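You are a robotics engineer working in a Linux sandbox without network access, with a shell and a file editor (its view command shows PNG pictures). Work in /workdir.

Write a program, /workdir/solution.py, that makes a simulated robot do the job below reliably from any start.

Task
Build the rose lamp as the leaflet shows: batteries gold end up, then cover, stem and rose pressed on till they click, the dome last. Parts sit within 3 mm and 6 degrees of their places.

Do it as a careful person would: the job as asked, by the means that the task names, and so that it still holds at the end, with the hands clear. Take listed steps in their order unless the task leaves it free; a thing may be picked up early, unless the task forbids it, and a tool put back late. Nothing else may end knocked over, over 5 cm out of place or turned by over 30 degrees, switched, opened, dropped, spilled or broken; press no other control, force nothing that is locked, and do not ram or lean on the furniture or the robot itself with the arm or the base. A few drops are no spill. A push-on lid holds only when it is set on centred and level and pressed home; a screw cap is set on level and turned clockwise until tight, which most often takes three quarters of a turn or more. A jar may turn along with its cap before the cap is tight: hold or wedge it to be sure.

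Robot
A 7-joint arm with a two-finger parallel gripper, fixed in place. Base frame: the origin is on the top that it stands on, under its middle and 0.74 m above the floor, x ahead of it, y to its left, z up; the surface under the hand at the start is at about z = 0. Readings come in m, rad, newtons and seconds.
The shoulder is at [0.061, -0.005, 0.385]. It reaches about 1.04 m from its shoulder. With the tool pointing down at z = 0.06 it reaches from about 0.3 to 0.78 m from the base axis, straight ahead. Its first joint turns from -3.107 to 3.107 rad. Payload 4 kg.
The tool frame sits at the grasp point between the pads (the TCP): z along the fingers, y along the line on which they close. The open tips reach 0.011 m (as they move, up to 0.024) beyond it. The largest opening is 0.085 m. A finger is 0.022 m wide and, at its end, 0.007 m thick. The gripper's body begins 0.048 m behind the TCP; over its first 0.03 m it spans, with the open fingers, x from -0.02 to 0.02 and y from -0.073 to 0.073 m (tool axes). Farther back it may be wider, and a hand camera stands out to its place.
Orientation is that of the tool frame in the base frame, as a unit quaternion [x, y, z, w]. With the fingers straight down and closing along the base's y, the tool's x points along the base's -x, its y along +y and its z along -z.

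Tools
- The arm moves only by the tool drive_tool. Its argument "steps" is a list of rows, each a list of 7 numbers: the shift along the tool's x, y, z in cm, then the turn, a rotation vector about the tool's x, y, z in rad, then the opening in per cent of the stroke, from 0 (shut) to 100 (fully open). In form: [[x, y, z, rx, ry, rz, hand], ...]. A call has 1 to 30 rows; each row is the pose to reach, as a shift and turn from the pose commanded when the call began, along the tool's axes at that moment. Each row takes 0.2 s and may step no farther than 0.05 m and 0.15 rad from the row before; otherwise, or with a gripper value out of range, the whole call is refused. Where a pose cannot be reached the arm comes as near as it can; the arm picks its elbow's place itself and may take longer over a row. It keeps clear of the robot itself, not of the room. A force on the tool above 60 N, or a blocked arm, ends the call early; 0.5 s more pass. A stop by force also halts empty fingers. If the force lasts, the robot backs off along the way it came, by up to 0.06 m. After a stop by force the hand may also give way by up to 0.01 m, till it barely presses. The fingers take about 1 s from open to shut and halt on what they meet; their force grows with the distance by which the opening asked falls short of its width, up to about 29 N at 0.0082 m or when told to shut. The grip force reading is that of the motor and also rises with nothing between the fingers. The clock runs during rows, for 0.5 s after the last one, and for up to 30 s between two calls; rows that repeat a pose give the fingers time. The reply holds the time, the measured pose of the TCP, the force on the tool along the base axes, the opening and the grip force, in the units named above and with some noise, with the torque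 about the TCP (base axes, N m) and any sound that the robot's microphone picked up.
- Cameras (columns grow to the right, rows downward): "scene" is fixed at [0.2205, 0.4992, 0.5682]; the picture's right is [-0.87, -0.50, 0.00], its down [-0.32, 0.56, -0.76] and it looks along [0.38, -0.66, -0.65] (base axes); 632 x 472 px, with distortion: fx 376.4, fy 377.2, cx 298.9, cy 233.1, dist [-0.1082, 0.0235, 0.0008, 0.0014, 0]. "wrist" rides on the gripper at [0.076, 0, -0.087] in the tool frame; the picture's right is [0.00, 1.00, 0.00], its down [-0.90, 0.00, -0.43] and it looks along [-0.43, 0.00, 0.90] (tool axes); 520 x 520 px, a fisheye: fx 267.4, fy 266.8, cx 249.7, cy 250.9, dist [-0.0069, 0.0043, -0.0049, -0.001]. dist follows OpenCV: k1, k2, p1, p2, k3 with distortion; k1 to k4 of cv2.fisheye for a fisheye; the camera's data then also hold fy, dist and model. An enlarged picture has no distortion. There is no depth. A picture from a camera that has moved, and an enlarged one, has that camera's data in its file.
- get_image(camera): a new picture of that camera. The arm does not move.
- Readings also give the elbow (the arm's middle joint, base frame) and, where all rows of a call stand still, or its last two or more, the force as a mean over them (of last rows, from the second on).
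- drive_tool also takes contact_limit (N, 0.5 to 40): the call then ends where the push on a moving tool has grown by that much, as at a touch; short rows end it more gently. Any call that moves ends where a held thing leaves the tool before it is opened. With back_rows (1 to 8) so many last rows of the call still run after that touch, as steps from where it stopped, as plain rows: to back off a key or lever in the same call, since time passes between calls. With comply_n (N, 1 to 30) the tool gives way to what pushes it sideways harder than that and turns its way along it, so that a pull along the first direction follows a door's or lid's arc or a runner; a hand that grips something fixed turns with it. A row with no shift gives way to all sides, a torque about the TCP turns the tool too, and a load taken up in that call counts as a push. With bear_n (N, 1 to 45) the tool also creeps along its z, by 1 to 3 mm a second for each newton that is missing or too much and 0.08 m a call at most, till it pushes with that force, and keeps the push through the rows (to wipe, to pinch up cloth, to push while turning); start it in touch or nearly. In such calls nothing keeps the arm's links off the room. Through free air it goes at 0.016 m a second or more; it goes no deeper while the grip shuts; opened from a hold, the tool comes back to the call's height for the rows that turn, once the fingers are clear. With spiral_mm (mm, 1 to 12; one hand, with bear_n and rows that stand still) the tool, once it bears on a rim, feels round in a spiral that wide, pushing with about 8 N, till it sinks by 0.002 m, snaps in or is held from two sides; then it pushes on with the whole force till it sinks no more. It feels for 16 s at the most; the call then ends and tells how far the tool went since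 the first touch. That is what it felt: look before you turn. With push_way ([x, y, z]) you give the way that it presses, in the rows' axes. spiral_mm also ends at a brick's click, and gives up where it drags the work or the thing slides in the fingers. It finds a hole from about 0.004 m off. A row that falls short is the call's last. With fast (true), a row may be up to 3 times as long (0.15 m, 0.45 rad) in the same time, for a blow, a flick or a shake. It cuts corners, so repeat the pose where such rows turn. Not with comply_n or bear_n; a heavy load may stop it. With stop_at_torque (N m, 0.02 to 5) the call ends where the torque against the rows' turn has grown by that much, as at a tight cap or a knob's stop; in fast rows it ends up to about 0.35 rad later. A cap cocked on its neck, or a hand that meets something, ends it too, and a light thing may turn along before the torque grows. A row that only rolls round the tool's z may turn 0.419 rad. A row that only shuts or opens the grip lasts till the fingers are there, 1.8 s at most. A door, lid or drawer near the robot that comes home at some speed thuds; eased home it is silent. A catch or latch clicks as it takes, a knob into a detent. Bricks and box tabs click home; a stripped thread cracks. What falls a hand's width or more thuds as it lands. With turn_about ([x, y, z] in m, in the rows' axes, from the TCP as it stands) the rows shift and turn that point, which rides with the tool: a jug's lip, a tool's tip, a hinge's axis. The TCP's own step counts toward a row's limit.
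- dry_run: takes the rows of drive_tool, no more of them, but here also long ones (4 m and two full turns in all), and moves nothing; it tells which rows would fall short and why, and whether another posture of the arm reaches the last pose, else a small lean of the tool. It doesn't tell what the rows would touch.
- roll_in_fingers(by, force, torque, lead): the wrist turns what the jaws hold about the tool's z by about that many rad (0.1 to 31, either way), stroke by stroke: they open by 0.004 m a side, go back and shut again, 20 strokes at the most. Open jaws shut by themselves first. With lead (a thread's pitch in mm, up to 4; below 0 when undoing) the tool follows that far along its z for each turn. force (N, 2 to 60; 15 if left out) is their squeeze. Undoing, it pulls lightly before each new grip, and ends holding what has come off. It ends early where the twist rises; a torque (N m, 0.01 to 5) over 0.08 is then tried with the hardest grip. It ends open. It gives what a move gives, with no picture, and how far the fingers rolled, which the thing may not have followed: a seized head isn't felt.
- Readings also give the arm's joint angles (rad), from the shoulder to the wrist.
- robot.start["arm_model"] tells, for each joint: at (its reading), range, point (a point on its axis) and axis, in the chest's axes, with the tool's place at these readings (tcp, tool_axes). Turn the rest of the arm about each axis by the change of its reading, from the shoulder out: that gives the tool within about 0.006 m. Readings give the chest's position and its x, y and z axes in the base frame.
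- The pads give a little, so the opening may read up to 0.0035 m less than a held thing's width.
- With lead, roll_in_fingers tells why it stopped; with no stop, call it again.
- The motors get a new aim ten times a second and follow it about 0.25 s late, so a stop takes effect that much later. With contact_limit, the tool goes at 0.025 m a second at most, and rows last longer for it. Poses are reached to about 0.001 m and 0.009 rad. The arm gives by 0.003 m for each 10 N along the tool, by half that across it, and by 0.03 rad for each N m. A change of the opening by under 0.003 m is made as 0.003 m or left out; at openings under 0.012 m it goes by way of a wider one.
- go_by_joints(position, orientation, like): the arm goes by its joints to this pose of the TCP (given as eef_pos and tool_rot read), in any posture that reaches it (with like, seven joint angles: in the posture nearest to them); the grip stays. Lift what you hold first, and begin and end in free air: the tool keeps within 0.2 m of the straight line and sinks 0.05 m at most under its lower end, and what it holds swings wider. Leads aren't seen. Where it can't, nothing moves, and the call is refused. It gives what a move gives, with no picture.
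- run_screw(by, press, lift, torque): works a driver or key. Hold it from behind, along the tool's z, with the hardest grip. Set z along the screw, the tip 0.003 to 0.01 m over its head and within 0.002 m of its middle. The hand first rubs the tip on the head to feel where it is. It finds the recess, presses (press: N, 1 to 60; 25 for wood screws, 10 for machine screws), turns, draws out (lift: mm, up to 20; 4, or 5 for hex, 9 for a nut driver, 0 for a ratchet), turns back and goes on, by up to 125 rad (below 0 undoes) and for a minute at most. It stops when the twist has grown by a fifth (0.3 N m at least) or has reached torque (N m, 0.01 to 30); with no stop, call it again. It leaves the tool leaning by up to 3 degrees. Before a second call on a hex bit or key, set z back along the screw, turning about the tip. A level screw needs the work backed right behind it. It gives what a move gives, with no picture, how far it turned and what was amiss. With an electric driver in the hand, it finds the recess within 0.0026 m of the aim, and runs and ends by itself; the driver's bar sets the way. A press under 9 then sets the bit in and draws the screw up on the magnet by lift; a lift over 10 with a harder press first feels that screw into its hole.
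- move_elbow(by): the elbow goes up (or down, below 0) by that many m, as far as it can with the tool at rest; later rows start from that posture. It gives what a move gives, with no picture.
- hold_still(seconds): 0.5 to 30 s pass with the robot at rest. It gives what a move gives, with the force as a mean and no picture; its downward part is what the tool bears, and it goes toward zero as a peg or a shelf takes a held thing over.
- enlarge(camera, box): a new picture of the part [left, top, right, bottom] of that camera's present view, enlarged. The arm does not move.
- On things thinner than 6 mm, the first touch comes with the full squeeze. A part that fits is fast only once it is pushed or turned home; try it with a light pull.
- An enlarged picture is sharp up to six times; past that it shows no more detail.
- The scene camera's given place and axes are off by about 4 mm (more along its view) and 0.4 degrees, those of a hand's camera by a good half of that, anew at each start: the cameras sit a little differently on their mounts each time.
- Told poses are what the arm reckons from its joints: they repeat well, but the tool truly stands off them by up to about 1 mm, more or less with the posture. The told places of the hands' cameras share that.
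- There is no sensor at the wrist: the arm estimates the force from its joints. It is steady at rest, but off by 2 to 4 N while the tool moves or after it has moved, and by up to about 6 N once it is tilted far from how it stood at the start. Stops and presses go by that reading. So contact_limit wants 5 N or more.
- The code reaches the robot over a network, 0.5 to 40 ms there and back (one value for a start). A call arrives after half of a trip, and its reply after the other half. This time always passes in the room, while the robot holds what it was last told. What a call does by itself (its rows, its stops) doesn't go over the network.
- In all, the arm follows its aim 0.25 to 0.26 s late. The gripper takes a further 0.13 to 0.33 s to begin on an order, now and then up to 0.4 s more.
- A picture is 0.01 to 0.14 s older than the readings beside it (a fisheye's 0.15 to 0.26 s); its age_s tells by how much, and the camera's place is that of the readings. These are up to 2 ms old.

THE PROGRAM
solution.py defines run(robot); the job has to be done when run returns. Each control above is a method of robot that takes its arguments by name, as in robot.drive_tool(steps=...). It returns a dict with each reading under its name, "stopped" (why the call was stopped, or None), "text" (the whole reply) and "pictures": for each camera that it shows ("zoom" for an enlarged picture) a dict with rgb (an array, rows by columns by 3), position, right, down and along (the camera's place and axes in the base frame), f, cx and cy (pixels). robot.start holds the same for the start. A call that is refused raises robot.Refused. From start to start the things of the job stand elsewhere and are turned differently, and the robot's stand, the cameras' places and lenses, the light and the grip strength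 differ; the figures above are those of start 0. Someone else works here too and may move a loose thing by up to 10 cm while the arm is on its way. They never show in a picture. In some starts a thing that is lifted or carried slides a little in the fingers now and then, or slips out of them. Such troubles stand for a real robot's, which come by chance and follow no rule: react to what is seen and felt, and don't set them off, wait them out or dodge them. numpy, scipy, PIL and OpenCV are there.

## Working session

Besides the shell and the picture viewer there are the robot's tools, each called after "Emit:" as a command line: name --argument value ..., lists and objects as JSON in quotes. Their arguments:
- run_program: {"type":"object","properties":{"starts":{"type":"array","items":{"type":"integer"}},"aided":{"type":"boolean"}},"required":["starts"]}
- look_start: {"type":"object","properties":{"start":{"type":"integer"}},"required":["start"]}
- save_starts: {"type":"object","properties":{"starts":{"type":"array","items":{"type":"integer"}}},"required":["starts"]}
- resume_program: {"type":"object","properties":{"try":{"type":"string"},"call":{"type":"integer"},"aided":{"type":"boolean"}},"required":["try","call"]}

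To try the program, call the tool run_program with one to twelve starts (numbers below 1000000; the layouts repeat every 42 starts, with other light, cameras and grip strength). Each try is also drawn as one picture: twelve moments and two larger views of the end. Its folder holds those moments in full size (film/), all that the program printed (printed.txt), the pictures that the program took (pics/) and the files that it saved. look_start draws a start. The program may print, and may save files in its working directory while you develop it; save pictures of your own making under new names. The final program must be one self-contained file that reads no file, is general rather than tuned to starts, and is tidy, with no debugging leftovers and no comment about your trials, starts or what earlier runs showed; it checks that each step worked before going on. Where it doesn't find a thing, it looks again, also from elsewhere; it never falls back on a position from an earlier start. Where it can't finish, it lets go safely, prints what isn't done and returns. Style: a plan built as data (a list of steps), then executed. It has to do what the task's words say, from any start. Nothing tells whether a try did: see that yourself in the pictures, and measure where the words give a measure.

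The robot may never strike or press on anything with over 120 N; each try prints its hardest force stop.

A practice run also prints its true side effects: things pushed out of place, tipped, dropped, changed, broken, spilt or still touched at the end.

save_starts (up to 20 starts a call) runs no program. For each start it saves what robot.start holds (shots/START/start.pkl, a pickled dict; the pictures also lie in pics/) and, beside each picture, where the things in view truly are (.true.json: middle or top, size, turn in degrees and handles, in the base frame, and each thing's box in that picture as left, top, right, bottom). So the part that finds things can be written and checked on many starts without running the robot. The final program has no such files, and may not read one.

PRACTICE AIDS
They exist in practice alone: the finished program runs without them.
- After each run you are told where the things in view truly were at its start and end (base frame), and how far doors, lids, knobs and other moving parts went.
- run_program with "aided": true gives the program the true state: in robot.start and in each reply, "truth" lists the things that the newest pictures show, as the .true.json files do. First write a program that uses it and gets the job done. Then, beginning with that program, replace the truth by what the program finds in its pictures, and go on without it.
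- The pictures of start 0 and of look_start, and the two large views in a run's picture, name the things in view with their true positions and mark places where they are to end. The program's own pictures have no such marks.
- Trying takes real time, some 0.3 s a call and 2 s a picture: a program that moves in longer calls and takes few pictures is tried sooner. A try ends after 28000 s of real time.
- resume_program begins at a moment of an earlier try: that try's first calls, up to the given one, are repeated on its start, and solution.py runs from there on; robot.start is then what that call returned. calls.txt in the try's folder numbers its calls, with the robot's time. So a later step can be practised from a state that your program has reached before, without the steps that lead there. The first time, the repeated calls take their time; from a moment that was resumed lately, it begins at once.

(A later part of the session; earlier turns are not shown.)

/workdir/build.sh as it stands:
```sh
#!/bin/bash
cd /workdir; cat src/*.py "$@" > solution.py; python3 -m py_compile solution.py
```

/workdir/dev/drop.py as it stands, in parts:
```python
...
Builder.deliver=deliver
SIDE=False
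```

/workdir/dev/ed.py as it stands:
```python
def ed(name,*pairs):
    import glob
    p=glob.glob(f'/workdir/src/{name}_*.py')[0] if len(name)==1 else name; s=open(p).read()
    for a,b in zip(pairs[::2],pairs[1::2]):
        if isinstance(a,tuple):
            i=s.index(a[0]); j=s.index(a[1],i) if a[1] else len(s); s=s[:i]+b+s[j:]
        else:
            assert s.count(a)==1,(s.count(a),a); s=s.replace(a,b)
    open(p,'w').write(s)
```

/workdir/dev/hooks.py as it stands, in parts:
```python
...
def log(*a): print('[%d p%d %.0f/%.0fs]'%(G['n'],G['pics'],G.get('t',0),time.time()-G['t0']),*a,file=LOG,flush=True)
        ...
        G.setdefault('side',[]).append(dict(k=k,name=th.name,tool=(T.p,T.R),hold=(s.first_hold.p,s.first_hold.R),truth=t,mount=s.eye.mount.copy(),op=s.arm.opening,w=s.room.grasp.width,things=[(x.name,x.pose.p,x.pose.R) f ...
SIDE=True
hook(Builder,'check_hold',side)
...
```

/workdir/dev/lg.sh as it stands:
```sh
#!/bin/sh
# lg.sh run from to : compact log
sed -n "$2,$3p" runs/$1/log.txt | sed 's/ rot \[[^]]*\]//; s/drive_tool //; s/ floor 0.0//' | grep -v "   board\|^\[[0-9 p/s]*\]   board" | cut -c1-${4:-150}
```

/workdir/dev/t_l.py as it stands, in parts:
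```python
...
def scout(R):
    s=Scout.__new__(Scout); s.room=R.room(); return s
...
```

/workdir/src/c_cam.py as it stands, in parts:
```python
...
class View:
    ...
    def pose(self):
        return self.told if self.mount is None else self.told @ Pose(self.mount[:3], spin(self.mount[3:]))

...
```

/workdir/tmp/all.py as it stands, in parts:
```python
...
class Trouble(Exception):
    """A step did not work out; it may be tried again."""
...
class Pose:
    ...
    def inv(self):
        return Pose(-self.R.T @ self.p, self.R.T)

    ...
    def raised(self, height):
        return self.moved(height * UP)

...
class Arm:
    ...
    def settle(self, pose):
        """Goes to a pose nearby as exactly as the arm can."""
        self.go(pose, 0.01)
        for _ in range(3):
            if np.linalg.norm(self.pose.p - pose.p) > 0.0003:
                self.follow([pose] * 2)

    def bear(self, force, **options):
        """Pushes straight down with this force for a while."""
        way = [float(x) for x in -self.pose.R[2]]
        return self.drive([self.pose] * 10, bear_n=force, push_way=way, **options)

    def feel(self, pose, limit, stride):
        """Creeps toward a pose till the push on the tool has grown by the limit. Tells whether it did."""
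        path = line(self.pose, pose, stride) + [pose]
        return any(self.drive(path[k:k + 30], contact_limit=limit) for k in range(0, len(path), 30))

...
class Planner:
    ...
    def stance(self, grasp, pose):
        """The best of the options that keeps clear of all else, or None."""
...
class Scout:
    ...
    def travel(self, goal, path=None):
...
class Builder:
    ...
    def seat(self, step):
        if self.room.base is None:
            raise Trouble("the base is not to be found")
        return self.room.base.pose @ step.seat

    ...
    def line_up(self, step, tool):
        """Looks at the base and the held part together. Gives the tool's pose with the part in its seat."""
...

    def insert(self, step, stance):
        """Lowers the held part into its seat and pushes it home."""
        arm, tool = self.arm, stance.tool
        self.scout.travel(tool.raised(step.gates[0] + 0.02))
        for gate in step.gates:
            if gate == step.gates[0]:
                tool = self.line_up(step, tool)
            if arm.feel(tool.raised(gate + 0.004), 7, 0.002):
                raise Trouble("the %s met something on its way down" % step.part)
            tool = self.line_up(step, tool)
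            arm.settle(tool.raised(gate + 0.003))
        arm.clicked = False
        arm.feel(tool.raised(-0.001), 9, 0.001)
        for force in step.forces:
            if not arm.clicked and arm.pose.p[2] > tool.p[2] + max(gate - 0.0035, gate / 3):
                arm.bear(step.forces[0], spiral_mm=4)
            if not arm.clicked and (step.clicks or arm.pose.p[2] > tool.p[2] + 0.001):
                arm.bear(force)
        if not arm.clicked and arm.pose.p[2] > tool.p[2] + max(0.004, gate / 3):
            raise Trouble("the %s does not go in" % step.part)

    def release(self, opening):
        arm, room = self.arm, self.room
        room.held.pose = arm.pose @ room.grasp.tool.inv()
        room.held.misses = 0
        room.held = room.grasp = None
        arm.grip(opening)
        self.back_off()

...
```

```bash
cd /workdir && grep -H "DRIFT" runs/016*/log.txt | sed 's/runs.016_//; s/.log.txt//' | cut -c1-110; echo; for d in runs/016*; do echo -n "${d#runs/016_} "; grep seated $d/log.txt | awk '{printf "%s/%s/%s(%s,%s) ",$5,$6,$7,$9,$10}'; echo; done; grep -c spiral runs/016*/log.txt | sed 's/runs.016_//; s/.log.txt//' | tr '\n' ' '; echo; n=$(grep -n "TROUBLE" runs/016_start5/log.txt | cut -d: -f1); dev/lg.sh 016_start5 $((n-4)) $((n+22)) 170;  n=$(grep -n "TROUBLE" runs/016_start10/log.txt | cut -d: -f1); dev/lg.sh 016_start10 $((n-6)) $((n+14)) 170
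```

```text
start10:[234 p57 355/379s]    DRIFT battery [ 0.1 -0.4  4.5] -1
start10:[240 p60 360/387s]    DRIFT battery [-0.3 -0.   4.1] 1
start10:[303 p73 452/458s]    DRIFT cover [-0.2  0.6  6.2] 0
start10:[311 p76 458/467s]    DRIFT cover [-0.9  0.6  6.1] 0
start10:[317 p79 463/475s]    DRIFT cover [0.  0.3 5.7] 0
start10:[327 p82 472/486s]    DRIFT cover [0.1 0.2 5.9] 0
start13:[272 p66 422/424s]    DRIFT battery [ 0.2 -0.2  2.2] -2
start13:[278 p69 427/432s]    DRIFT battery [ 0.6 -0.1  2.4] -0
start13:[681 p170 1035/1190s]    DRIFT dome [-0.4  0.8  1.4] -3
start13:[687 p173 1040/1197s]    DRIFT dome [0.2 0.2 1.4] -3
start13:[696 p176 1056/1210s]    DRIFT dome [-0.2  0.6  1.9] -3
start16:[230 p53 367/383s]    DRIFT battery [0.4 0.1 3.2] 0
start16:[236 p56 372/391s]    DRIFT battery [ 0.4 -0.3  2.9] -1

start10 0.2/0.2/1.0(0.64,0.22) 0.7/1.6/0.8(0.34,0.28) 0.5/0.1/0.4(0.64,0.26) 0.2/0.6/1.2(0.45,0.45) 0.8/0.4/2.0(0.63,0.63) 0.8/0.2/1.4(0.87,0.88) 0.6/0.5/1.2(0.39,0.39) 0.7/2.0/4.1(0.37,0.35) 1.2/-0.7/0.2(0.73,0.64) 
start11 0.7/0.7/1.1(0.36,0.24) 
start12 0.2/0.2/1.0(0.71,0.25) 0.7/1.4/1.1(0.36,0.22) 0.2/1.3/0.3(0.45,0.28) 0.4/0.5/1.0(0.54,0.56) 0.3/0.5/0.9(0.62,0.62) 0.3/-0.1/0.2(0.50,0.50) 0.9/0.4/1.3(0.48,0.47) 0.5/0.8/3.0(0.29,0.33) 0.6/-1.0/0.3(0.61,0.57) 
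start13 0.3/0.1/0.2(0.54,0.22) 0.7/0.8/0.6(0.55,0.17) 0.4/0.5/0.4(0.42,0.22) 0.2/0.6/0.3(0.40,0.45) 1.1/1.1/1.3(0.52,0.50) 0.4/0.3/1.5(0.47,0.47) 0.3/0.3/1.5(0.82,0.83) 0.6/1.5/3.0(0.30,0.28) 0.6/-0.6/0.1(0.68,0.58) 
start14 0.5/-0.0/0.8(0.62,0.22) 0.5/-0.3/0.7(0.65,0.23) 0.6/1.2/0.3(0.25,0.17) 0.9/1.0/2.2(0.28,0.28) 0.5/1.1/0.4(0.25,0.25) 0.4/0.1/1.1(0.50,0.49) 0.6/0.5/0.6(0.42,0.42) 0.1/1.7/2.9(0.40,0.40) 0.3/-0.6/0.2(0.56,0.58) 
start15 0.4/-0.5/1.6(0.47,0.24) 0.7/-0.4/0.5(0.59,0.26) 0.7/1.4/0.9(0.36,0.22) 0.7/0.6/1.9(0.31,0.29) 0.2/-0.0/0.4(0.63,0.63) 1.4/0.3/1.2(0.41,0.41) 0.7/0.4/1.8(0.82,0.82) 0.6/1.0/1.2(0.29,0.29) 1.0/-0.8/1.1(0.53,0.49) 
start16 0.3/1.1/0.9(0.49,0.21) 0.1/1.8/0.5(0.42,0.22) 0.4/-0.7/0.2(0.39,0.26) 0.4/0.8/1.2(0.45,0.46) 0.3/1.0/0.4(0.40,0.40) 0.4/0.3/0.7(0.58,0.60) 1.0/0.6/0.3(0.49,0.48) 0.2/1.7/1.7(0.32,0.32) 0.9/-0.2/0.6(0.53,0.53) 
start4 0.7/-0.2/0.7(0.51,0.22) 0.6/2.0/1.8(0.29,0.18) 0.3/-0.3/0.4(0.47,0.20) 0.2/0.5/1.8(0.37,0.36) 0.5/0.3/1.1(0.51,0.52) 1.6/0.7/1.8(0.77,0.75) 0.4/0.6/1.1(0.36,0.31) 1.0/1.8/1.0(0.29,0.30) 2.6/-1.0/0.6(0.64,0.65) 
start5 0.7/1.4/0.5(0.33,0.25) 0.7/-0.1/0.6(0.57,0.24) 0.6/0.2/0.6(0.56,0.26) 0.2/0.8/0.2(0.37,0.34) 0.6/0.5/0.5(0.65,0.64) 1.4/1.2/1.1(0.48,0.49) 0.7/0.2/1.2(0.39,0.36) 1.0/1.5/1.5(0.39,0.40) 1.7/-0.4/1.1(0.63,0.64) 
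start6 0.4/0.4/0.5(0.70,0.22) 0.1/1.8/1.4(0.42,0.22) 0.3/0.4/0.4(0.56,0.22) 0.2/0.8/0.8(0.35,0.34) 0.2/0.7/0.6(0.44,0.41) 0.2/0.2/0.5(0.67,0.66) 0.6/0.2/0.7(0.60,0.63) 0.5/1.4/3.8(0.44,0.46) 0.2/-0.7/0.2(0.60,0.49) 
start7 0.4/1.2/1.6(0.35,0.22) 0.7/0.1/0.5(0.67,0.27) 0.3/0.8/0.7(0.48,0.23) 0.3/0.6/1.1(0.33,0.33) 0.7/0.8/1.0(0.57,0.56) 0.7/0.5/0.6(0.46,0.46) 0.3/0.3/0.4(0.56,0.55) 0.9/1.5/3.7(0.38,0.39) 0.6/-0.2/0.1(0.60,0.60) 
start9 0.9/0.0/1.2(0.52,0.19) 0.4/0.2/0.5(0.53,0.27) 0.1/-0.4/0.7(0.58,0.27) 0.4/0.1/1.0(0.54,0.47) 0.2/0.6/0.3(0.53,0.53) 0.3/0.8/0.5(0.46,0.43) 0.5/0.4/1.3(0.37,0.20) 0.3/0.7/1.7(0.33,0.33) 1.0/-1.2/0.4(0.56,0.59) 
start10:2 start11:0 start12:2 start13:0 start14:1 start15:1 start16:0 start4:0 start5:0 start6:0 start7:1 start9:0 
[484 p120 695/731s]   measure rose True share 0.32 err[0.7 0.7 0. ] tilt 0/0 yaw 0/17.0 
[495 p122 719/755s]   measure leaf True18 share 0.67 err[-0.3  0.7 -0. ] tilt 0/0 yaw 0/180.0 
[495 p122 719/755s]   pick leaf w2 c0.2 lean 20 roll 0 ease 0.60 op 18 to [367.2 -95.6  22. ]
[506 p123 736/769s]       {} p [ 704.8 -294.3  118.9] F [-0.3, 0.6, -0.5] op 0.0  the held thing left the tool 
[506 p123 736/769s] TROUBLE the part slipped out of the fingers
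[530 p130 765/813s]   found 7 ['leaf[ 704 -300   42]'] missing []
[542 p132 791/832s]   measure leaf True18 share 0.69 err[ 0.8  0.8 -0. ] tilt 0/0 yaw 1/-179.0 
[542 p132 791/833s]   pick leaf w2 c0.2 lean 20 roll 0 ease 0.61 op 18 to [367.2 -95.6  22. ]
[550 p133 806/841s]   picked: last look share 0.69 moved [-0.2 -0.1  0. ] op 2.0 g 24.8
[550 p133 806/841s]   insert c0.2 lean 20 roll -0 ease 0.59 op 18
[555 p134 815/852s]    hold share 0.50 best 0.66 moved [0.1 0.5 0. ] err[ 0.8  0.2 -0.6] tilt 0/0 yaw -132/48.0
[558 p136 816/856s]    base share 0.79 moved [0.4 0.2 0. ] err[0.1 1.4 0. ] tilt 0/0 yaw 48/48.0
[561 p137 820/860s]    hold share 0.45 best 0.57 moved [-1.6 -0.3 -0.3] err[-0.9  0.6  0.1] tilt 0/1 yaw -132/48.0
[564 p139 821/864s]    base share 0.75 moved [ 0.3 -0.1  0. ] err[0.3 1.3 0. ] tilt 0/0 yaw 48/48.0
[569 p139 829/871s]   inserted False left [ 0.2 -0.1 -0.2] F [-3.2, -0.2, 3.0]
[582 p142 847/885s]   seated 0.7 0.2 1.2 shares 0.39 0.36 err[-0.4  1.2  0.2] tilt 1/0 yaw 48/48.0
[582 p142 847/885s] STEP press the rose on
[603 p147 877/922s]   measure rose True share 0.26 err[0.6 0.8 0. ] tilt 0/0 yaw 0/17.0 
[603 p147 877/923s]   pick rose w43 c0.2 lean 20 roll 0 ease 0.48 op 59 to [ 342.4 -123.7   93. ]
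[616 p148 900/937s]   picked: last look share 0.27 moved [ 0.2 -0.4  0. ] op 42.9 g 30.2
[616 p148 900/937s]   insert c0.2 lean 20 roll -0 ease 0.58 op 59
[619 p149 906/943s]    hold share 0.39 best 0.39 moved [-0.4  0.3 -2.3] err[ 1.1 -0.2  1.9] tilt 1/1 yaw -155/-138.0
[622 p151 908/948s]    base share 0.73 moved [-0.8 -0.4  0. ] err[-0.3  0.9  0. ] tilt 0/0 yaw 48/48.0
[625 p152 912/954s]    hold share 0.40 best 0.46 moved [-0.2 -0.1  0.6] err[0.9 0.5 1.2] tilt 0/1 yaw -155/-138.0
[628 p154 913/958s]    base share 0.76 moved [0.1 0.  0. ] err[-0.2  0.9  0. ] tilt 0/0 yaw 48/48.0
[289 p71 428/442s]   measure cover True18 share 0.68 err[-0.4 -0.6 -0.5] tilt 0/0 yaw 0/-180.0 
[289 p71 428/442s]   pick cover w60 c0.1 lean 10 roll -0 ease 0.83 op 76 to [378.2 -44.4  34. ]
[300 p72 448/452s]   picked: last look share 0.64 moved [0.1 0.1 0. ] op 60.1 g 33.2
[300 p72 448/452s]   insert c0.2 lean 10 roll -0 ease 0.25 op 76
[303 p73 452/458s]    hold share 0.24 best 0.68 moved [0.  0.9 5.7] err[-0.1 -0.2  0.4] tilt 0/0 yaw 89/-92.0
[303 p73 452/458s]    DRIFT cover [-0.2  0.6  6.2] 0
[306 p75 454/461s] TROUBLE the cover has slid in the fingers
[308 p75 457/463s]   insert c0.2 lean 10 roll -0 ease 0.28 op 76
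[311 p76 458/467s]    hold share 0.69 best 0.72 moved [ 0.  -0.1 -0.6] err[ 0.5 -0.2  0.5] tilt 0/0 yaw 89/-92.0
[311 p76 458/467s]    DRIFT cover [-0.9  0.6  6.1] 0
[314 p78 460/470s]    base share 0.81 moved [-0.1  0.1  0. ] err[-0.1 -0.2  0. ] tilt 0/0 yaw -19/-19.0
[317 p79 463/475s]    hold share 0.18 best 0.66 moved [-0.1  0.1  0.9] err[-0.2 -0.5 -0.1] tilt 0/0 yaw 89/-92.0
[317 p79 463/475s]    DRIFT cover [0.  0.3 5.7] 0
[320 p81 465/478s]    base share 0.84 moved [ 0.1 -0.2  0. ] err[ 0.  -0.4  0. ] tilt 0/0 yaw -19/-19.0
[327 p82 472/486s]    hold share 0.60 best 0.60 moved [-0.1 -0.4 -0.5] err[-0.3 -0.3  0.3] tilt 0/0 yaw 89/-92.0
[327 p82 472/486s]    DRIFT cover [0.1 0.2 5.9] 0
[330 p84 473/489s]    base share 0.93 moved [ 0.1  0.3 -0. ] err[ 0.1 -0.1  0. ] tilt 0/0 yaw -19/-19.0
[335 p84 482/494s]       {'bear_n': 16} p [380.6 -43.8  70.7] F [-0.4, 0.0, 14.6] op 60.1  snap
[335 p84 482/494s]   inserted True left [ 0.3 -0.1  0.4] F [-0.4, 0.0, 14.6]
[349 p87 497/505s]   seated 0.2 0.6 1.2 shares 0.45 0.45 err[ 0.2 -0.5  0.1] tilt 1/0 yaw -19/-92.0
[349 p87 497/505s] STEP press the stem on
```

```bash
cd /workdir && for s in 10 13 16; do n=$(grep -n "DRIFT batt" runs/016_start$s/log.txt | head -1| cut -d: -f1); dev/lg.sh 016_start$s $((n-2)) $((n+9)) 130 | grep -v "base share"; echo; done; grep -h -B2 -A2 spiral runs/016*/log.txt | grep "spiral\|inserted\|contact_l" | sed 's/drive_tool //' | cut -c1-230; n=$(grep -n "DRIFT dome" runs/016_start13/log.txt | head -1| cut -d: -f1); dev/lg.sh 016_start13 $((n-2)) $((n+14)) 130
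```

```text
[229 p56 347/372s]   insert c0.3 lean 10 roll 0 ease 0.24 op 30
[234 p57 355/379s]    hold share 0.55 best 0.55 moved [ 1.3 -0.3  0.4] err[ 0.2 -0.1  4.2] tilt 1/1 yaw 131/-112.0
[234 p57 355/379s]    DRIFT battery [ 0.1 -0.4  4.5] -1
[240 p60 360/387s]    hold share 0.50 best 0.51 moved [ 0.3 -0.3 -0. ] err[-0.7  0.3  3.9] tilt 1/0 yaw 132/-112.0
[240 p60 360/387s]    DRIFT battery [-0.3 -0.   4.1] 1
[249 p62 374/398s]       {'contact_limit': 9} p [391.8 -59.8  71.8] F [0.1, 2.4, 0.7] op 13.9  touch 
[250 p62 376/400s]       {'bear_n': 7} p [391.9 -59.8  71.7] F [-0.9, 2.7, 7.8] op 13.9  
[250 p62 376/400s]   inserted False left [0.  0.3 3.8] F [-0.9, 2.7, 7.8]
[262 p65 390/411s]   seated 0.5 0.1 0.4 shares 0.64 0.26 err[ 0.  -1.   0.4] tilt 0/0 yaw -19/-112.0
[262 p65 390/411s] STEP press the cover on

[269 p65 417/419s]   insert c0.2 lean 20 roll -0 ease 0.39 op 30
[272 p66 422/424s]    hold share 0.59 best 0.62 moved [ 0.2 -0.1  1.6] err[ 0.3 -0.2  0.8] tilt 1/2 yaw 70/-67.0
[272 p66 422/424s]    DRIFT battery [ 0.2 -0.2  2.2] -2
[278 p69 427/432s]    hold share 0.51 best 0.51 moved [ 0.3  0.3 -0.1] err[ 0.1 -0.4  0.6] tilt 0/1 yaw 70/-67.0
[278 p69 427/432s]    DRIFT battery [ 0.6 -0.1  2.4] -0
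[287 p71 441/442s]   inserted False left [-0.1 -0.1  0.5] F [-0.2, -0.4, 4.6]
[299 p74 454/452s]   seated 0.4 0.5 0.4 shares 0.42 0.22 err[0.8 0.3 0.7] tilt 0/0 yaw -157/-67.0
[299 p74 454/452s] STEP press the cover on
[319 p79 483/482s]   measure cover True18 share 0.65 err[ 0.2  0.5 -0.5] tilt 0/0 yaw -0/-135.0 

[225 p52 358/374s]   insert c0.3 lean 10 roll -0 ease 0.28 op 30
[230 p53 367/383s]    hold share 0.56 best 0.66 moved [-0.   0.3  0.8] err[-0.2  0.8  2.4] tilt 1/0 yaw -122/-140.0
[230 p53 367/383s]    DRIFT battery [0.4 0.1 3.2] 0
[236 p56 372/391s]    hold share 0.55 best 0.66 moved [-0.3 -0.3 -0. ] err[-0.6  1.   1.7] tilt 0/1 yaw -122/-140.0
[236 p56 372/391s]    DRIFT battery [ 0.4 -0.3  2.9] -1
[246 p58 389/403s]       {'bear_n': 7} p [428.7 144.6  71.4] F [-0.7, 0.8, 6.5] op 14.0  
[246 p58 389/403s]   inserted False left [0.1 0.1 1.9] F [-0.7, 0.8, 6.5]
[258 p61 401/414s]   seated 0.4 -0.7 0.2 shares 0.39 0.26 err[-0.1  0.8 -0.4] tilt 0/0 yaw -43/-140.0
[258 p61 401/414s] STEP press the cover on

[521 p126 794/953s]       {'contact_limit': 9} p [344.  -26.7 111.1] F [0.3, -0.2, 2.4] op 1.9  touch 
[522 p126 813/972s]       {'bear_n': 9, 'spiral_mm': 4} p [344.1 -26.2 100.2] F [-1.6, 2.8, 8.9] op 1.9  
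[522 p126 813/972s]   inserted False left [0.2 0.6 0.1] F [-1.6, 2.8, 8.9]
[709 p173 1072/1194s]       {'contact_limit': 9} p [381.6 -44.4 185. ] F [0.2, 0.4, -1.7] op 19.5  touch 
[710 p173 1090/1212s]       {'bear_n': 5, 'spiral_mm': 4} p [381.3 -43.3 179.1] F [-1.1, -0.8, 2.9] op 19.5  
[710 p173 1090/1212s]   inserted False left [ 0.4  0.7 -1.3] F [-1.1, -0.8, 2.9]
[533 p130 817/1034s]       {'contact_limit': 9} p [419.5 185.8 110.5] F [0.6, -0.1, -2.4] op 2.1  touch 
[534 p130 835/1052s]       {'bear_n': 9, 'spiral_mm': 4} p [419.8 185.7 100.4] F [-1.0, 4.5, 8.3] op 2.1  
[534 p130 835/1052s]   inserted False left [0.6 0.  0.1] F [-1.0, 4.5, 8.3]
[594 p145 922/1134s]       {'contact_limit': 9} p [467.4 126.1 110.4] F [1.5, 0.9, -0.1] op 2.1  touch 
[595 p145 925/1136s]       {'bear_n': 9, 'spiral_mm': 4} p [467.8 126.2  99.9] F [0.9, 0.6, 0.4] op 2.1  it sank and bears again, or is held from two sides 
[595 p145 925/1136s]   inserted False left [0.9 0.1 0. ] F [0.9, 0.6, 0.4]
[466 p114 651/661s]       {'contact_limit': 9} p [419.9 145.  113.2] F [-1.4, -2.8, 0.3] op 2.1  touch 
[467 p114 658/668s]       {'bear_n': 9, 'spiral_mm': 4} p [423.4 143.1 101.1] F [-2.6, -1.5, 0.7] op 2.1  it sank and bears again, or is held from two sides 
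[467 p114 658/668s]   inserted False left [ 3.8 -2.1  0.2] F [-2.6, -1.5, 0.7]
[535 p131 828/1025s]       {'contact_limit': 9} p [443.9 189.1 110.7] F [0.5, 0.9, -1.0] op 1.9  touch 
[536 p131 846/1045s]       {'bear_n': 9, 'spiral_mm': 4} p [444.6 188.6  99.8] F [0.8, 1.7, 5.3] op 1.9  
[536 p131 846/1045s]   inserted False left [ 0.8  0.2 -0.2] F [0.8, 1.7, 5.3]
[477 p117 707/844s]       {'contact_limit': 9} p [255.5 285.  111.7] F [0.4, -0.9, 2.1] op 2.1  touch 
[478 p117 710/847s]       {'bear_n': 9, 'spiral_mm': 4} p [254.6 285.3 100.7] F [0.8, -2.9, 2.3] op 2.1  it sank and bears again, or is held from two sides 
[478 p117 710/847s]   inserted False left [-0.5  0.4  0.1] F [0.8, -2.9, 2.3]
[678 p169 1030/1184s]   insert c0.1 lean 10 roll -0 ease 0.36 op 36
[681 p170 1035/1190s]    hold share 0.31 best 0.31 moved [-0.1  0.4  0.2] err[0.2 1.  1.2] tilt 0/3 yaw 42/-165.0
[681 p170 1035/1190s]    DRIFT dome [-0.4  0.8  1.4] -3
[684 p172 1037/1194s]    base share 0.50 moved [0.  0.6 0. ] err[0.6 0.6 0. ] tilt 0/0 yaw -156/-156.0
[687 p173 1040/1197s]    hold share 0.29 best 0.29 moved [-0.1 -0.2 -0.3] err[0.1 0.1 1.3] tilt 0/3 yaw 42/-165.0
[687 p173 1040/1197s]    DRIFT dome [0.2 0.2 1.4] -3
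[690 p175 1042/1201s]    base share 0.55 moved [0.  0.1 0. ] err[0.6 0.7 0. ] tilt 0/0 yaw -157/-156.0
[696 p176 1056/1210s]    hold share 0.31 best 0.38 moved [-1.3  0.2  1.5] err[-0.3  0.3  0.5] tilt 1/3 yaw 42/-165.0
[696 p176 1056/1210s]    DRIFT dome [-0.2  0.6  1.9] -3
[699 p178 1057/1213s]    base share 0.50 moved [-0.4 -0.1  0. ] err[0.2 0.5 0. ] tilt 0/0 yaw -157/-156.0
[705 p178 1067/1221s]       {'bear_n': 5} p [339.4  60.  180.8] F [0.6, 0.6, 2.8] op 19.5  
[705 p178 1067/1221s]   inserted False left [-0.4  0.2  1.2] F [0.6, 0.6, 2.8]
[717 p181 1079/1230s]   seated 0.6 -0.6 0.1 shares 0.68 0.58 err[ 0.1  0.4 -1.1] tilt 0/0 yaw -157/-164.0
[718 p181 1080/1231s] end
```

```bash
cd /workdir && cat > tmp/e.py <<'EOF'
import sys; sys.path.insert(0,'/workdir/dev')
from ed import ed
ed('j',('''    def insert(self, step, stance):''','''    def release(self'''),
'''    def hover(self, step, tool, gate):
        """Brings the held part's foot to just above a gate. Gives the tool's pose with the part in its seat."""
        arm, room = self.arm, self.room
        if arm.feel(tool.raised(gate + 0.004), 7, 0.002):
            early = arm.pose.p[2] - tool.p[2] - gate
            if early < 0.012:
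                self.first_hold = arm.pose.inv() @ (arm.pose @ room.grasp.tool.inv()).raised(-early)
                room.grasp = room.grasp._replace(tool=self.first_hold.inv())
            raise Trouble("the %s touched down early" % step.part)
        tool = self.line_up(step, tool)
        arm.settle(tool.raised(gate + 0.003))
        return tool

    def insert(self, step, stance):
        """Lowers the held part into its seat and pushes it home."""
        arm = self.arm
        self.scout.travel(stance.tool.raised(step.gates[0] + 0.02))
        tool = self.line_up(step, stance.tool)
        for gate in step.gates:
            tool = self.hover(step, tool, gate)
        entered = tool.p[2] + np.clip(step.gates[-1] - 0.0035, 0.0025, 0.012)
        arm.clicked = False
        arm.feel(tool.raised(-0.001), 9, 0.001)
        for force in step.forces:
            if not arm.clicked and arm.pose.p[2] > entered:
                arm.bear(step.forces[0], spiral_mm=4)
            if not arm.clicked:
                arm.bear(force)
            if not step.clicks and arm.pose.p[2] < tool.p[2] + 0.001:
                break
        if not arm.clicked and arm.pose.p[2] > max(entered, tool.p[2] + 0.004):
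            raise Trouble("the %s does not go in" % step.part)

''')
ed('/workdir/dev/hooks.py','SIDE=True','SIDE=False')
EOF
python3 tmp/e.py && ./build.sh dev/hooks.py && cat > dev/sum.sh <<'EOF'
#!/bin/sh
# sum.sh RUNPREFIX : troubles, drifts, spirals and the end of each try
for d in runs/$1*; do echo "${d#runs/}: $(grep -c spiral $d/log.txt) spirals, $(tail -1 $d/log.txt)"; grep "TROUBLE\|DROPPED\|put down" $d/log.txt | cut -c1-130; grep DRIFT $d/log.txt | awk '!s[$5]++' | cut -c1-80; done
EOF
chmod +x dev/sum.sh
```

```text
(no output)
```

Emit:
run_program --starts '[11,16,17,18,19,21,22,24,25,26,27,29]' --aided true

```text
start 11: the program ran to its end; ended at 1053 s after 694 calls; force stops 0; side effects: none; picture: runs/020_start11/film.png
truly, at the start (base frame, m): lamp base middle [0.277, 0.111, 0.02], turned 92.0 degrees; battery middle [0.443, 0.493, 0.025], turned -120.0 degrees; battery middle [0.58, 0.362, 0.025], turned 137.0 degrees; battery middle [0.428, 0.272, 0.029], turned -135.0 degrees; leaf pick middle [0.605, 0.251, 0.042], turned -135.0 degrees; leaf pick middle [0.562, 0.208, 0.042], turned -135.0 degrees; lamp dome middle [0.315, -0.113, 0.072], turned -24.0 degrees; battery cover middle [0.58, 0.127, 0.037], turned -135.0 degrees; light stem middle [0.481, 0.226, 0.029], turned -135.0 degrees; lamp rose middle [0.659, 0.204, 0.038], turned -140.0 degrees; rose lamp leaflet middle [0.657, -0.028, 0.133], turned -135.0 degrees
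truly, at the end (base frame, m): lamp base middle [0.277, 0.111, 0.02], turned 92.0 degrees; leaf pick middle [0.278, 0.072, 0.058], turned -88.0 degrees; leaf pick middle [0.276, 0.149, 0.058], turned 92.0 degrees; lamp dome middle [0.276, 0.111, 0.099], turned -44.0 degrees; battery cover middle [0.277, 0.111, 0.053], turned -162.0 degrees; light stem middle [0.277, 0.111, 0.082], turned -132.0 degrees; lamp rose middle [0.277, 0.111, 0.113], turned 132.0 degrees; lamp parts board middle [0.541, 0.23, 0.009], turned -135.0 degrees; rose lamp leaflet middle [0.657, -0.028, 0.133], turned -135.0 degrees

start 16: the program ran to its end; ended at 949 s after 656 calls; force stops 0; side effects: none; picture: runs/020_start16/film.png
truly, at the start (base frame, m): lamp base middle [0.424, 0.159, 0.02], turned -44.0 degrees; battery middle [0.542, 0.515, 0.025], turned 81.0 degrees; battery middle [0.593, 0.502, 0.025], turned 129.0 degrees; battery middle [0.667, 0.428, 0.025], turned -18.0 degrees; leaf pick middle [0.64, 0.357, 0.042], turned -135.0 degrees; leaf pick middle [0.598, 0.315, 0.042], turned -135.0 degrees; lamp dome middle [0.319, 0.033, 0.072], turned 40.0 degrees; battery cover middle [0.615, 0.233, 0.037], turned -135.0 degrees; light stem middle [0.516, 0.332, 0.029], turned -135.0 degrees; lamp rose middle [0.722, 0.39, 0.02], turned 0.0 degrees
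truly, at the end (base frame, m): lamp base middle [0.424, 0.159, 0.02], turned -44.0 degrees; leaf pick middle [0.452, 0.132, 0.058], turned 136.0 degrees; leaf pick middle [0.396, 0.185, 0.058], turned 137.0 degrees; lamp dome middle [0.424, 0.16, 0.099], turned 66.0 degrees; battery cover middle [0.424, 0.159, 0.053], turned 154.0 degrees; lamp rose middle [0.424, 0.159, 0.113], turned 140.0 degrees; rose lamp leaflet middle [0.705, 0.093, 0.133], turned -134.0 degrees; lamp parts board middle [0.576, 0.336, 0.009], turned -135.0 degrees

start 17: the program ran to its end; ended at 116 s after 73 calls; force stops 0; side effects: none; picture: runs/020_start17/film.png
truly, at the start (base frame, m): lamp base middle [0.237, 0.337, 0.02], turned 71.0 degrees; battery middle [-0.075, 0.579, 0.025], turned 114.0 degrees; battery middle [0.066, 0.558, 0.025], turned 118.0 degrees; battery middle [0.337, 0.687, 0.025], turned 158.0 degrees; leaf pick middle [0.25, 0.605, 0.042], turned -90.0 degrees; leaf pick middle [0.25, 0.545, 0.042], turned -90.0 degrees; lamp dome middle [0.263, 0.13, 0.072], turned -120.0 degrees; battery cover middle [0.32, 0.5, 0.037], turned -90.0 degrees; light stem middle [0.293, 0.683, 0.006], turned 84.0 degrees; lamp rose middle [0.201, 0.663, 0.02], turned -107.0 degrees; rose lamp leaflet middle [0.484, 0.46, 0.133], turned -89.0 degrees
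truly, at the end (base frame, m): lamp base middle [0.163, 0.349, 0.02], turned 69.0 degrees; battery middle [-0.075, 0.579, 0.025], turned 114.0 degrees; battery middle [0.066, 0.558, 0.025], turned 118.0 degrees; battery middle [0.337, 0.687, 0.025], turned 158.0 degrees; leaf pick middle [0.25, 0.605, 0.042], turned -90.0 degrees; leaf pick middle [0.25, 0.545, 0.042], turned -90.0 degrees; lamp dome middle [0.263, 0.13, 0.072], turned -120.0 degrees; battery cover middle [0.32, 0.5, 0.037], turned -90.0 degrees; light stem middle [0.293, 0.683, 0.006], turned 84.0 degrees; lamp rose middle [0.201, 0.663, 0.02], turned -107.0 degrees; lamp parts board middle [0.22, 0.545, 0.009], turned -90.0 degrees; rose lamp leaflet middle [0.484, 0.46, 0.133], turned -89.0 degrees
Stopped: the dome can't be seen from anywhere. Not done: stand battery 1 in its well, gold end up; stand battery 2 in its well, gold end up; stand battery 3 in its well, gold end up; press the cover on; press the stem on; push leaf 1 into its slot; push leaf 2 into its slot; press the rose on; set the dome over it all.

start 18: the program ran to its end; ended at 1075 s after 746 calls; force stops 0; side effects: none; picture: runs/020_start18/film.png
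truly, at the start (base frame, m): lamp base middle [0.257, 0.37, 0.02], turned 93.0 degrees; battery middle [0.19, 0.724, 0.025], turned -91.0 degrees; battery middle [0.072, 0.632, 0.025], turned 113.0 degrees; battery middle [0.21, 0.545, 0.029], turned -90.0 degrees; leaf pick middle [0.35, 0.655, 0.042], turned -90.0 degrees; leaf pick middle [0.35, 0.595, 0.042], turned -90.0 degrees; lamp dome middle [0.324, 0.176, 0.072], turned -160.0 degrees; battery cover middle [0.42, 0.55, 0.037], turned -90.0 degrees; light stem middle [0.28, 0.55, 0.029], turned -90.0 degrees; lamp rose middle [0.324, 0.734, 0.02], turned -3.0 degrees; rose lamp leaflet middle [0.585, 0.526, 0.133], turned -90.0 degrees
truly, at the end (base frame, m): lamp base middle [0.257, 0.37, 0.02], turned 93.0 degrees; leaf pick middle [0.254, 0.409, 0.058], turned 93.0 degrees; leaf pick middle [0.259, 0.332, 0.058], turned 94.0 degrees; lamp dome middle [0.256, 0.37, 0.099], turned -137.0 degrees; battery cover middle [0.257, 0.37, 0.053], turned 175.0 degrees; lamp rose middle [0.256, 0.37, 0.113], turned 166.0 degrees; lamp parts board middle [0.32, 0.595, 0.009], turned -90.0 degrees; rose lamp leaflet middle [0.585, 0.526, 0.133], turned -90.0 degrees

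start 19: the program ran to its end; ended at 1125 s after 750 calls; force stops 0; side effects: none; picture: runs/020_start19/film.png
truly, at the start (base frame, m): lamp base middle [0.45, 0.111, 0.02], turned 71.0 degrees; battery middle [0.537, 0.411, 0.025], turned 163.0 degrees; battery middle [0.553, 0.321, 0.025], turned 71.0 degrees; battery middle [0.534, 0.237, 0.029], turned -135.0 degrees; leaf pick middle [0.711, 0.216, 0.042], turned -135.0 degrees; leaf pick middle [0.668, 0.173, 0.042], turned -135.0 degrees; lamp dome middle [0.402, -0.08, 0.072], turned -41.0 degrees; battery cover middle [0.686, 0.092, 0.037], turned -135.0 degrees; light stem middle [0.773, 0.25, 0.006], turned -75.0 degrees; lamp rose middle [0.738, 0.153, 0.038], turned -103.0 degrees; lamp parts board middle [0.647, 0.194, 0.009], turned -135.0 degrees; rose lamp leaflet middle [0.763, -0.064, 0.133], turned -135.0 degrees
truly, at the end (base frame, m): lamp base middle [0.451, 0.111, 0.02], turned 71.0 degrees; leaf pick middle [0.438, 0.074, 0.058], turned 71.0 degrees; leaf pick middle [0.463, 0.147, 0.058], turned 72.0 degrees; lamp dome middle [0.45, 0.112, 0.099], turned -11.0 degrees; battery cover middle [0.451, 0.111, 0.053], turned 143.0 degrees; light stem middle [0.451, 0.111, 0.082], turned -85.0 degrees; lamp rose middle [0.451, 0.111, 0.113], turned 42.0 degrees; lamp parts board middle [0.647, 0.194, 0.009], turned -135.0 degrees; rose lamp leaflet middle [0.763, -0.064, 0.133], turned -135.0 degrees

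start 21: the program ran to its end; ended at 1139 s after 756 calls; force stops 0; side effects: none; picture: runs/020_start21/film.png
truly, at the start (base frame, m): lamp base middle [0.393, 0.111, 0.02], turned 48.0 degrees; battery middle [0.618, 0.379, 0.025], turned 93.0 degrees; battery middle [0.502, 0.423, 0.025], turned 71.0 degrees; battery middle [0.666, 0.384, 0.025], turned 30.0 degrees; leaf pick middle [0.675, 0.251, 0.042], turned -135.0 degrees; leaf pick middle [0.633, 0.208, 0.042], turned -135.0 degrees; lamp dome middle [0.36, -0.082, 0.072], turned -33.0 degrees; battery cover middle [0.651, 0.127, 0.037], turned -135.0 degrees; light stem middle [0.666, 0.332, 0.006], turned -45.0 degrees; lamp rose middle [0.748, 0.346, 0.02], turned 38.0 degrees; rose lamp leaflet middle [0.719, -0.037, 0.133], turned -135.0 degrees
truly, at the end (base frame, m): lamp base middle [0.392, 0.111, 0.02], turned 49.0 degrees; leaf pick middle [0.367, 0.083, 0.058], turned 49.0 degrees; leaf pick middle [0.417, 0.14, 0.058], turned -131.0 degrees; lamp dome middle [0.391, 0.112, 0.099], turned 8.0 degrees; battery cover middle [0.392, 0.111, 0.053], turned -71.0 degrees; light stem middle [0.392, 0.111, 0.082], turned 56.0 degrees; lamp rose middle [0.392, 0.111, 0.113], turned -55.0 degrees; lamp parts board middle [0.612, 0.229, 0.009], turned -135.0 degrees; rose lamp leaflet middle [0.719, -0.037, 0.133], turned -135.0 degrees

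start 22: the program ran to its end; ended at 1228 s after 824 calls; force stops 0; side effects: none; picture: runs/020_start22/film.png
truly, at the start (base frame, m): lamp base middle [0.413, 0.068, 0.02], turned -52.0 degrees; battery middle [0.538, 0.373, 0.025], turned 164.0 degrees; battery middle [0.482, 0.374, 0.025], turned 87.0 degrees; battery middle [0.534, 0.237, 0.029], turned -135.0 degrees; leaf pick middle [0.711, 0.216, 0.042], turned -135.0 degrees; leaf pick middle [0.668, 0.173, 0.042], turned -135.0 degrees; lamp dome middle [0.443, -0.128, 0.072], turned -20.0 degrees; battery cover middle [0.686, 0.092, 0.037], turned -135.0 degrees; light stem middle [0.77, 0.285, 0.006], turned -26.0 degrees; lamp rose middle [0.685, 0.383, 0.02], turned 39.0 degrees; rose lamp leaflet middle [0.763, -0.064, 0.133], turned -135.0 degrees; lamp parts board middle [0.647, 0.194, 0.009], turned -135.0 degrees
truly, at the end (base frame, m): lamp base middle [0.413, 0.068, 0.02], turned -52.0 degrees; leaf pick middle [0.39, 0.098, 0.058], turned 128.0 degrees; leaf pick middle [0.437, 0.038, 0.058], turned 129.0 degrees; lamp dome middle [0.414, 0.069, 0.099], turned 6.0 degrees; battery cover middle [0.413, 0.068, 0.053], turned -47.0 degrees; light stem middle [0.413, 0.068, 0.082], turned -36.0 degrees; lamp rose middle [0.414, 0.068, 0.113], turned 176.0 degrees; lamp parts board middle [0.647, 0.194, 0.009], turned -135.0 degrees; rose lamp leaflet middle [0.763, -0.064, 0.133], turned -135.0 degrees
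press the cover on: the cover has slid in the fingers

start 24: the program ran to its end; ended at 1084 s after 714 calls; force stops 0; side effects: none; picture: runs/020_start24/film.png
truly, at the start (base frame, m): lamp base middle [0.437, -0.069, 0.02], turned -128.0 degrees; battery middle [0.774, -0.077, 0.025], turned 129.0 degrees; battery middle [0.672, 0.109, 0.025], turned -86.0 degrees; battery middle [0.786, -0.291, 0.025], turned -152.0 degrees; leaf pick middle [0.705, -0.2, 0.042], turned -180.0 degrees; leaf pick middle [0.645, -0.2, 0.042], turned 180.0 degrees; lamp dome middle [0.242, -0.24, 0.072], turned -170.0 degrees; battery cover middle [0.6, -0.27, 0.037], turned 180.0 degrees; light stem middle [0.779, -0.214, 0.006], turned 49.0 degrees; lamp rose middle [0.626, -0.123, 0.038], turned 157.0 degrees; lamp parts board middle [0.645, -0.17, 0.009], turned -180.0 degrees; rose lamp leaflet middle [0.545, -0.435, 0.133], turned 180.0 degrees
truly, at the end (base frame, m): lamp base middle [0.437, -0.069, 0.02], turned -128.0 degrees; leaf pick middle [0.461, -0.039, 0.058], turned 53.0 degrees; leaf pick middle [0.413, -0.099, 0.058], turned -127.0 degrees; lamp dome middle [0.438, -0.07, 0.099], turned -154.0 degrees; battery cover middle [0.437, -0.069, 0.053], turned 131.0 degrees; light stem middle [0.437, -0.069, 0.082], turned 62.0 degrees; lamp rose middle [0.437, -0.069, 0.113], turned 114.0 degrees; lamp parts board middle [0.645, -0.17, 0.009], turned 180.0 degrees; rose lamp leaflet middle [0.545, -0.435, 0.133], turned 180.0 degrees

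start 25: the program ran to its end; ended at 1418 s after 879 calls; force stops 0; side effects: none; picture: runs/020_start25/film.png
truly, at the start (base frame, m): lamp base middle [0.484, 0.012, 0.02], turned 154.0 degrees; battery middle [0.566, 0.331, 0.025], turned -85.0 degrees; battery middle [0.656, 0.339, 0.025], turned -24.0 degrees; battery middle [0.534, 0.237, 0.029], turned -135.0 degrees; leaf pick middle [0.711, 0.216, 0.042], turned -135.0 degrees; leaf pick middle [0.668, 0.173, 0.042], turned -135.0 degrees; lamp dome middle [0.36, -0.106, 0.072], turned -137.0 degrees; battery cover middle [0.686, 0.092, 0.037], turned -135.0 degrees; light stem middle [0.799, 0.237, 0.006], turned 119.0 degrees; lamp rose middle [0.583, 0.203, 0.038], turned 164.0 degrees; lamp parts board middle [0.647, 0.194, 0.009], turned -135.0 degrees; rose lamp leaflet middle [0.763, -0.064, 0.133], turned -135.0 degrees
truly, at the end (base frame, m): lamp base middle [0.485, 0.012, 0.02], turned 152.0 degrees; leaf pick middle [0.519, -0.006, 0.058], turned 154.0 degrees; leaf pick middle [0.451, 0.03, 0.058], turned 152.0 degrees; lamp dome middle [0.486, 0.012, 0.099], turned -125.0 degrees; battery cover middle [0.485, 0.012, 0.053], turned 132.0 degrees; lamp rose middle [0.485, 0.012, 0.113], turned 134.0 degrees; rose lamp leaflet middle [0.763, -0.064, 0.133], turned -135.0 degrees; lamp parts board middle [0.645, 0.193, 0.009], turned -136.0 degrees
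press the stem on: the part slipped out of the fingers
press the stem on: the stem can't be got at
press the stem on: the fingers met something beside the stem

start 26: the program ran to its end; ended at 1118 s after 793 calls; force stops 0; side effects: none; picture: runs/020_start26/film.png
truly, at the start (base frame, m): lamp base middle [0.371, 0.071, 0.02], turned -12.0 degrees; battery middle [0.54, 0.357, 0.025], turned -59.0 degrees; battery middle [0.667, 0.323, 0.025], turned -60.0 degrees; battery middle [0.749, 0.321, 0.025], turned -1.0 degrees; leaf pick middle [0.709, 0.221, 0.042], turned -127.0 degrees; leaf pick middle [0.673, 0.173, 0.042], turned -127.0 degrees; lamp dome middle [0.485, -0.087, 0.072], turned -151.0 degrees; battery cover middle [0.701, 0.095, 0.037], turned -127.0 degrees; light stem middle [0.59, 0.18, 0.029], turned -127.0 degrees; lamp rose middle [0.793, 0.18, 0.038], turned -145.0 degrees; rose lamp leaflet middle [0.763, -0.063, 0.133], turned -135.0 degrees; lamp parts board middle [0.649, 0.191, 0.009], turned -127.0 degrees
truly, at the end (base frame, m): lamp base middle [0.371, 0.071, 0.02], turned -12.0 degrees; leaf pick middle [0.333, 0.079, 0.058], turned 168.0 degrees; leaf pick middle [0.408, 0.064, 0.058], turned 168.0 degrees; lamp dome middle [0.372, 0.071, 0.099], turned -131.0 degrees; battery cover middle [0.371, 0.071, 0.053], turned 139.0 degrees; lamp rose middle [0.371, 0.071, 0.113], turned -14.0 degrees; lamp parts board middle [0.648, 0.191, 0.009], turned -127.0 degrees; rose lamp leaflet middle [0.763, -0.063, 0.133], turned -135.0 degrees
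push leaf 1 into its slot: the part slipped out of the fingers
push leaf 2 into its slot: the part slipped out of the fingers

start 27: the program ran to its end; ended at 1484 s after 783 calls; force stops 0; side effects: rl leaf1 is still touched; picture: runs/020_start27/film.png
truly, at the start (base frame, m): lamp base middle [0.317, 0.156, 0.02], turned -112.0 degrees; battery middle [0.549, 0.443, 0.025], turned 8.0 degrees; battery middle [0.454, 0.404, 0.025], turned -123.0 degrees; battery middle [0.624, 0.453, 0.025], turned 164.0 degrees; leaf pick middle [0.64, 0.286, 0.042], turned -135.0 degrees; leaf pick middle [0.598, 0.244, 0.042], turned -135.0 degrees; lamp dome middle [0.365, -0.032, 0.072], turned -57.0 degrees; battery cover middle [0.615, 0.163, 0.037], turned -135.0 degrees; light stem middle [0.387, 0.388, 0.006], turned 39.0 degrees; lamp rose middle [0.55, 0.218, 0.038], turned -137.0 degrees; lamp parts board middle [0.576, 0.265, 0.009], turned -135.0 degrees
truly, at the end (base frame, m): lamp base middle [0.318, 0.155, 0.02], turned -112.0 degrees; leaf pick middle [0.64, 0.286, 0.042], turned -135.0 degrees; leaf pick middle [0.28, 0.147, 0.212], turned 12.0 degrees; lamp dome middle [0.365, -0.032, 0.072], turned -57.0 degrees; battery cover middle [0.318, 0.155, 0.053], turned 172.0 degrees; light stem middle [0.318, 0.155, 0.082], turned 155.0 degrees; lamp rose middle [0.55, 0.218, 0.038], turned -137.0 degrees; lamp parts board middle [0.576, 0.265, 0.009], turned -135.0 degrees
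push leaf 1 into its slot: the leaf does not go in
push leaf 1 into its slot: the leaf does not go in
push leaf 1 into its slot: the leaf does not go in
push leaf 1 into its slot: the leaf does not go in
push leaf 1 into its slot: the leaf does not go in
push leaf 1 into its slot: the leaf does not go in
push leaf 1 into its slot: the leaf does not go in
push leaf 1 into its slot: the leaf does not go in
push leaf 1 into its slot: the leaf does not go in
push leaf 1 into its slot: the leaf does not go in
push leaf 1 into its slot: the leaf does not go in
push leaf 1 into its slot: the leaf does not go in
push leaf 1 into its slot: the leaf does not go in
push leaf 1 into its slot: the leaf has slid in the fingers
push leaf 1 into its slot: there is no place for the leaf as it is held
push leaf 1 into its slot: there is no place for the leaf as it is held
push leaf 1 into its slot: there is no place for the leaf as it is held
push leaf 1 into its slot: there is no place for the leaf as it is held
push leaf 1 into its slot: there is no place for the leaf as it is held
push leaf 1 into its slot: there is no place for the leaf as it is held
Stopped: it failed too often. Not done: push leaf 1 into its slot; push leaf 2 into its slot; press the rose on; set the dome over it all.

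start 29: the program ran to its end; ended at 83 s after 51 calls; force stops 0; side effects: none; picture: runs/020_start29/film.png
truly, at the start (base frame, m): lamp base middle [0.283, 0.201, 0.02], turned -2.0 degrees; battery middle [0.38, 0.463, 0.025], turned -55.0 degrees; battery middle [0.445, 0.424, 0.025], turned 70.0 degrees; battery middle [0.428, 0.343, 0.029], turned -135.0 degrees; leaf pick middle [0.605, 0.322, 0.042], turned -135.0 degrees; leaf pick middle [0.562, 0.279, 0.042], turned -135.0 degrees; lamp dome middle [0.333, -0.084, 0.072], turned 42.0 degrees; battery cover middle [0.58, 0.198, 0.037], turned -135.0 degrees; light stem middle [0.481, 0.297, 0.029], turned -135.0 degrees; lamp rose middle [0.583, 0.481, 0.02], turned -78.0 degrees; rose lamp leaflet middle [0.657, 0.042, 0.133], turned -135.0 degrees; lamp parts board middle [0.541, 0.3, 0.009], turned -135.0 degrees
truly, at the end (base frame, m): lamp base middle [0.283, 0.201, 0.02], turned -2.0 degrees; battery middle [0.38, 0.463, 0.025], turned -55.0 degrees; battery middle [0.445, 0.424, 0.025], turned 70.0 degrees; battery middle [0.428, 0.343, 0.029], turned -135.0 degrees; leaf pick middle [0.605, 0.322, 0.042], turned -135.0 degrees; leaf pick middle [0.562, 0.279, 0.042], turned -135.0 degrees; lamp dome middle [0.333, -0.084, 0.072], turned 42.0 degrees; battery cover middle [0.58, 0.198, 0.037], turned -135.0 degrees; light stem middle [0.481, 0.297, 0.029], turned -135.0 degrees; lamp rose middle [0.583, 0.481, 0.02], turned -78.0 degrees; lamp parts board middle [0.541, 0.3, 0.009], turned -135.0 degrees; rose lamp leaflet middle [0.657, 0.042, 0.133], turned -135.0 degrees
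Stopped: the dome can't be seen from anywhere. Not done: stand battery 1 in its well, gold end up; stand battery 2 in its well, gold end up; stand battery 3 in its well, gold end up; press the cover on; press the stem on; push leaf 1 into its slot; push leaf 2 into its slot; press the rose on; set the dome over it all.
```

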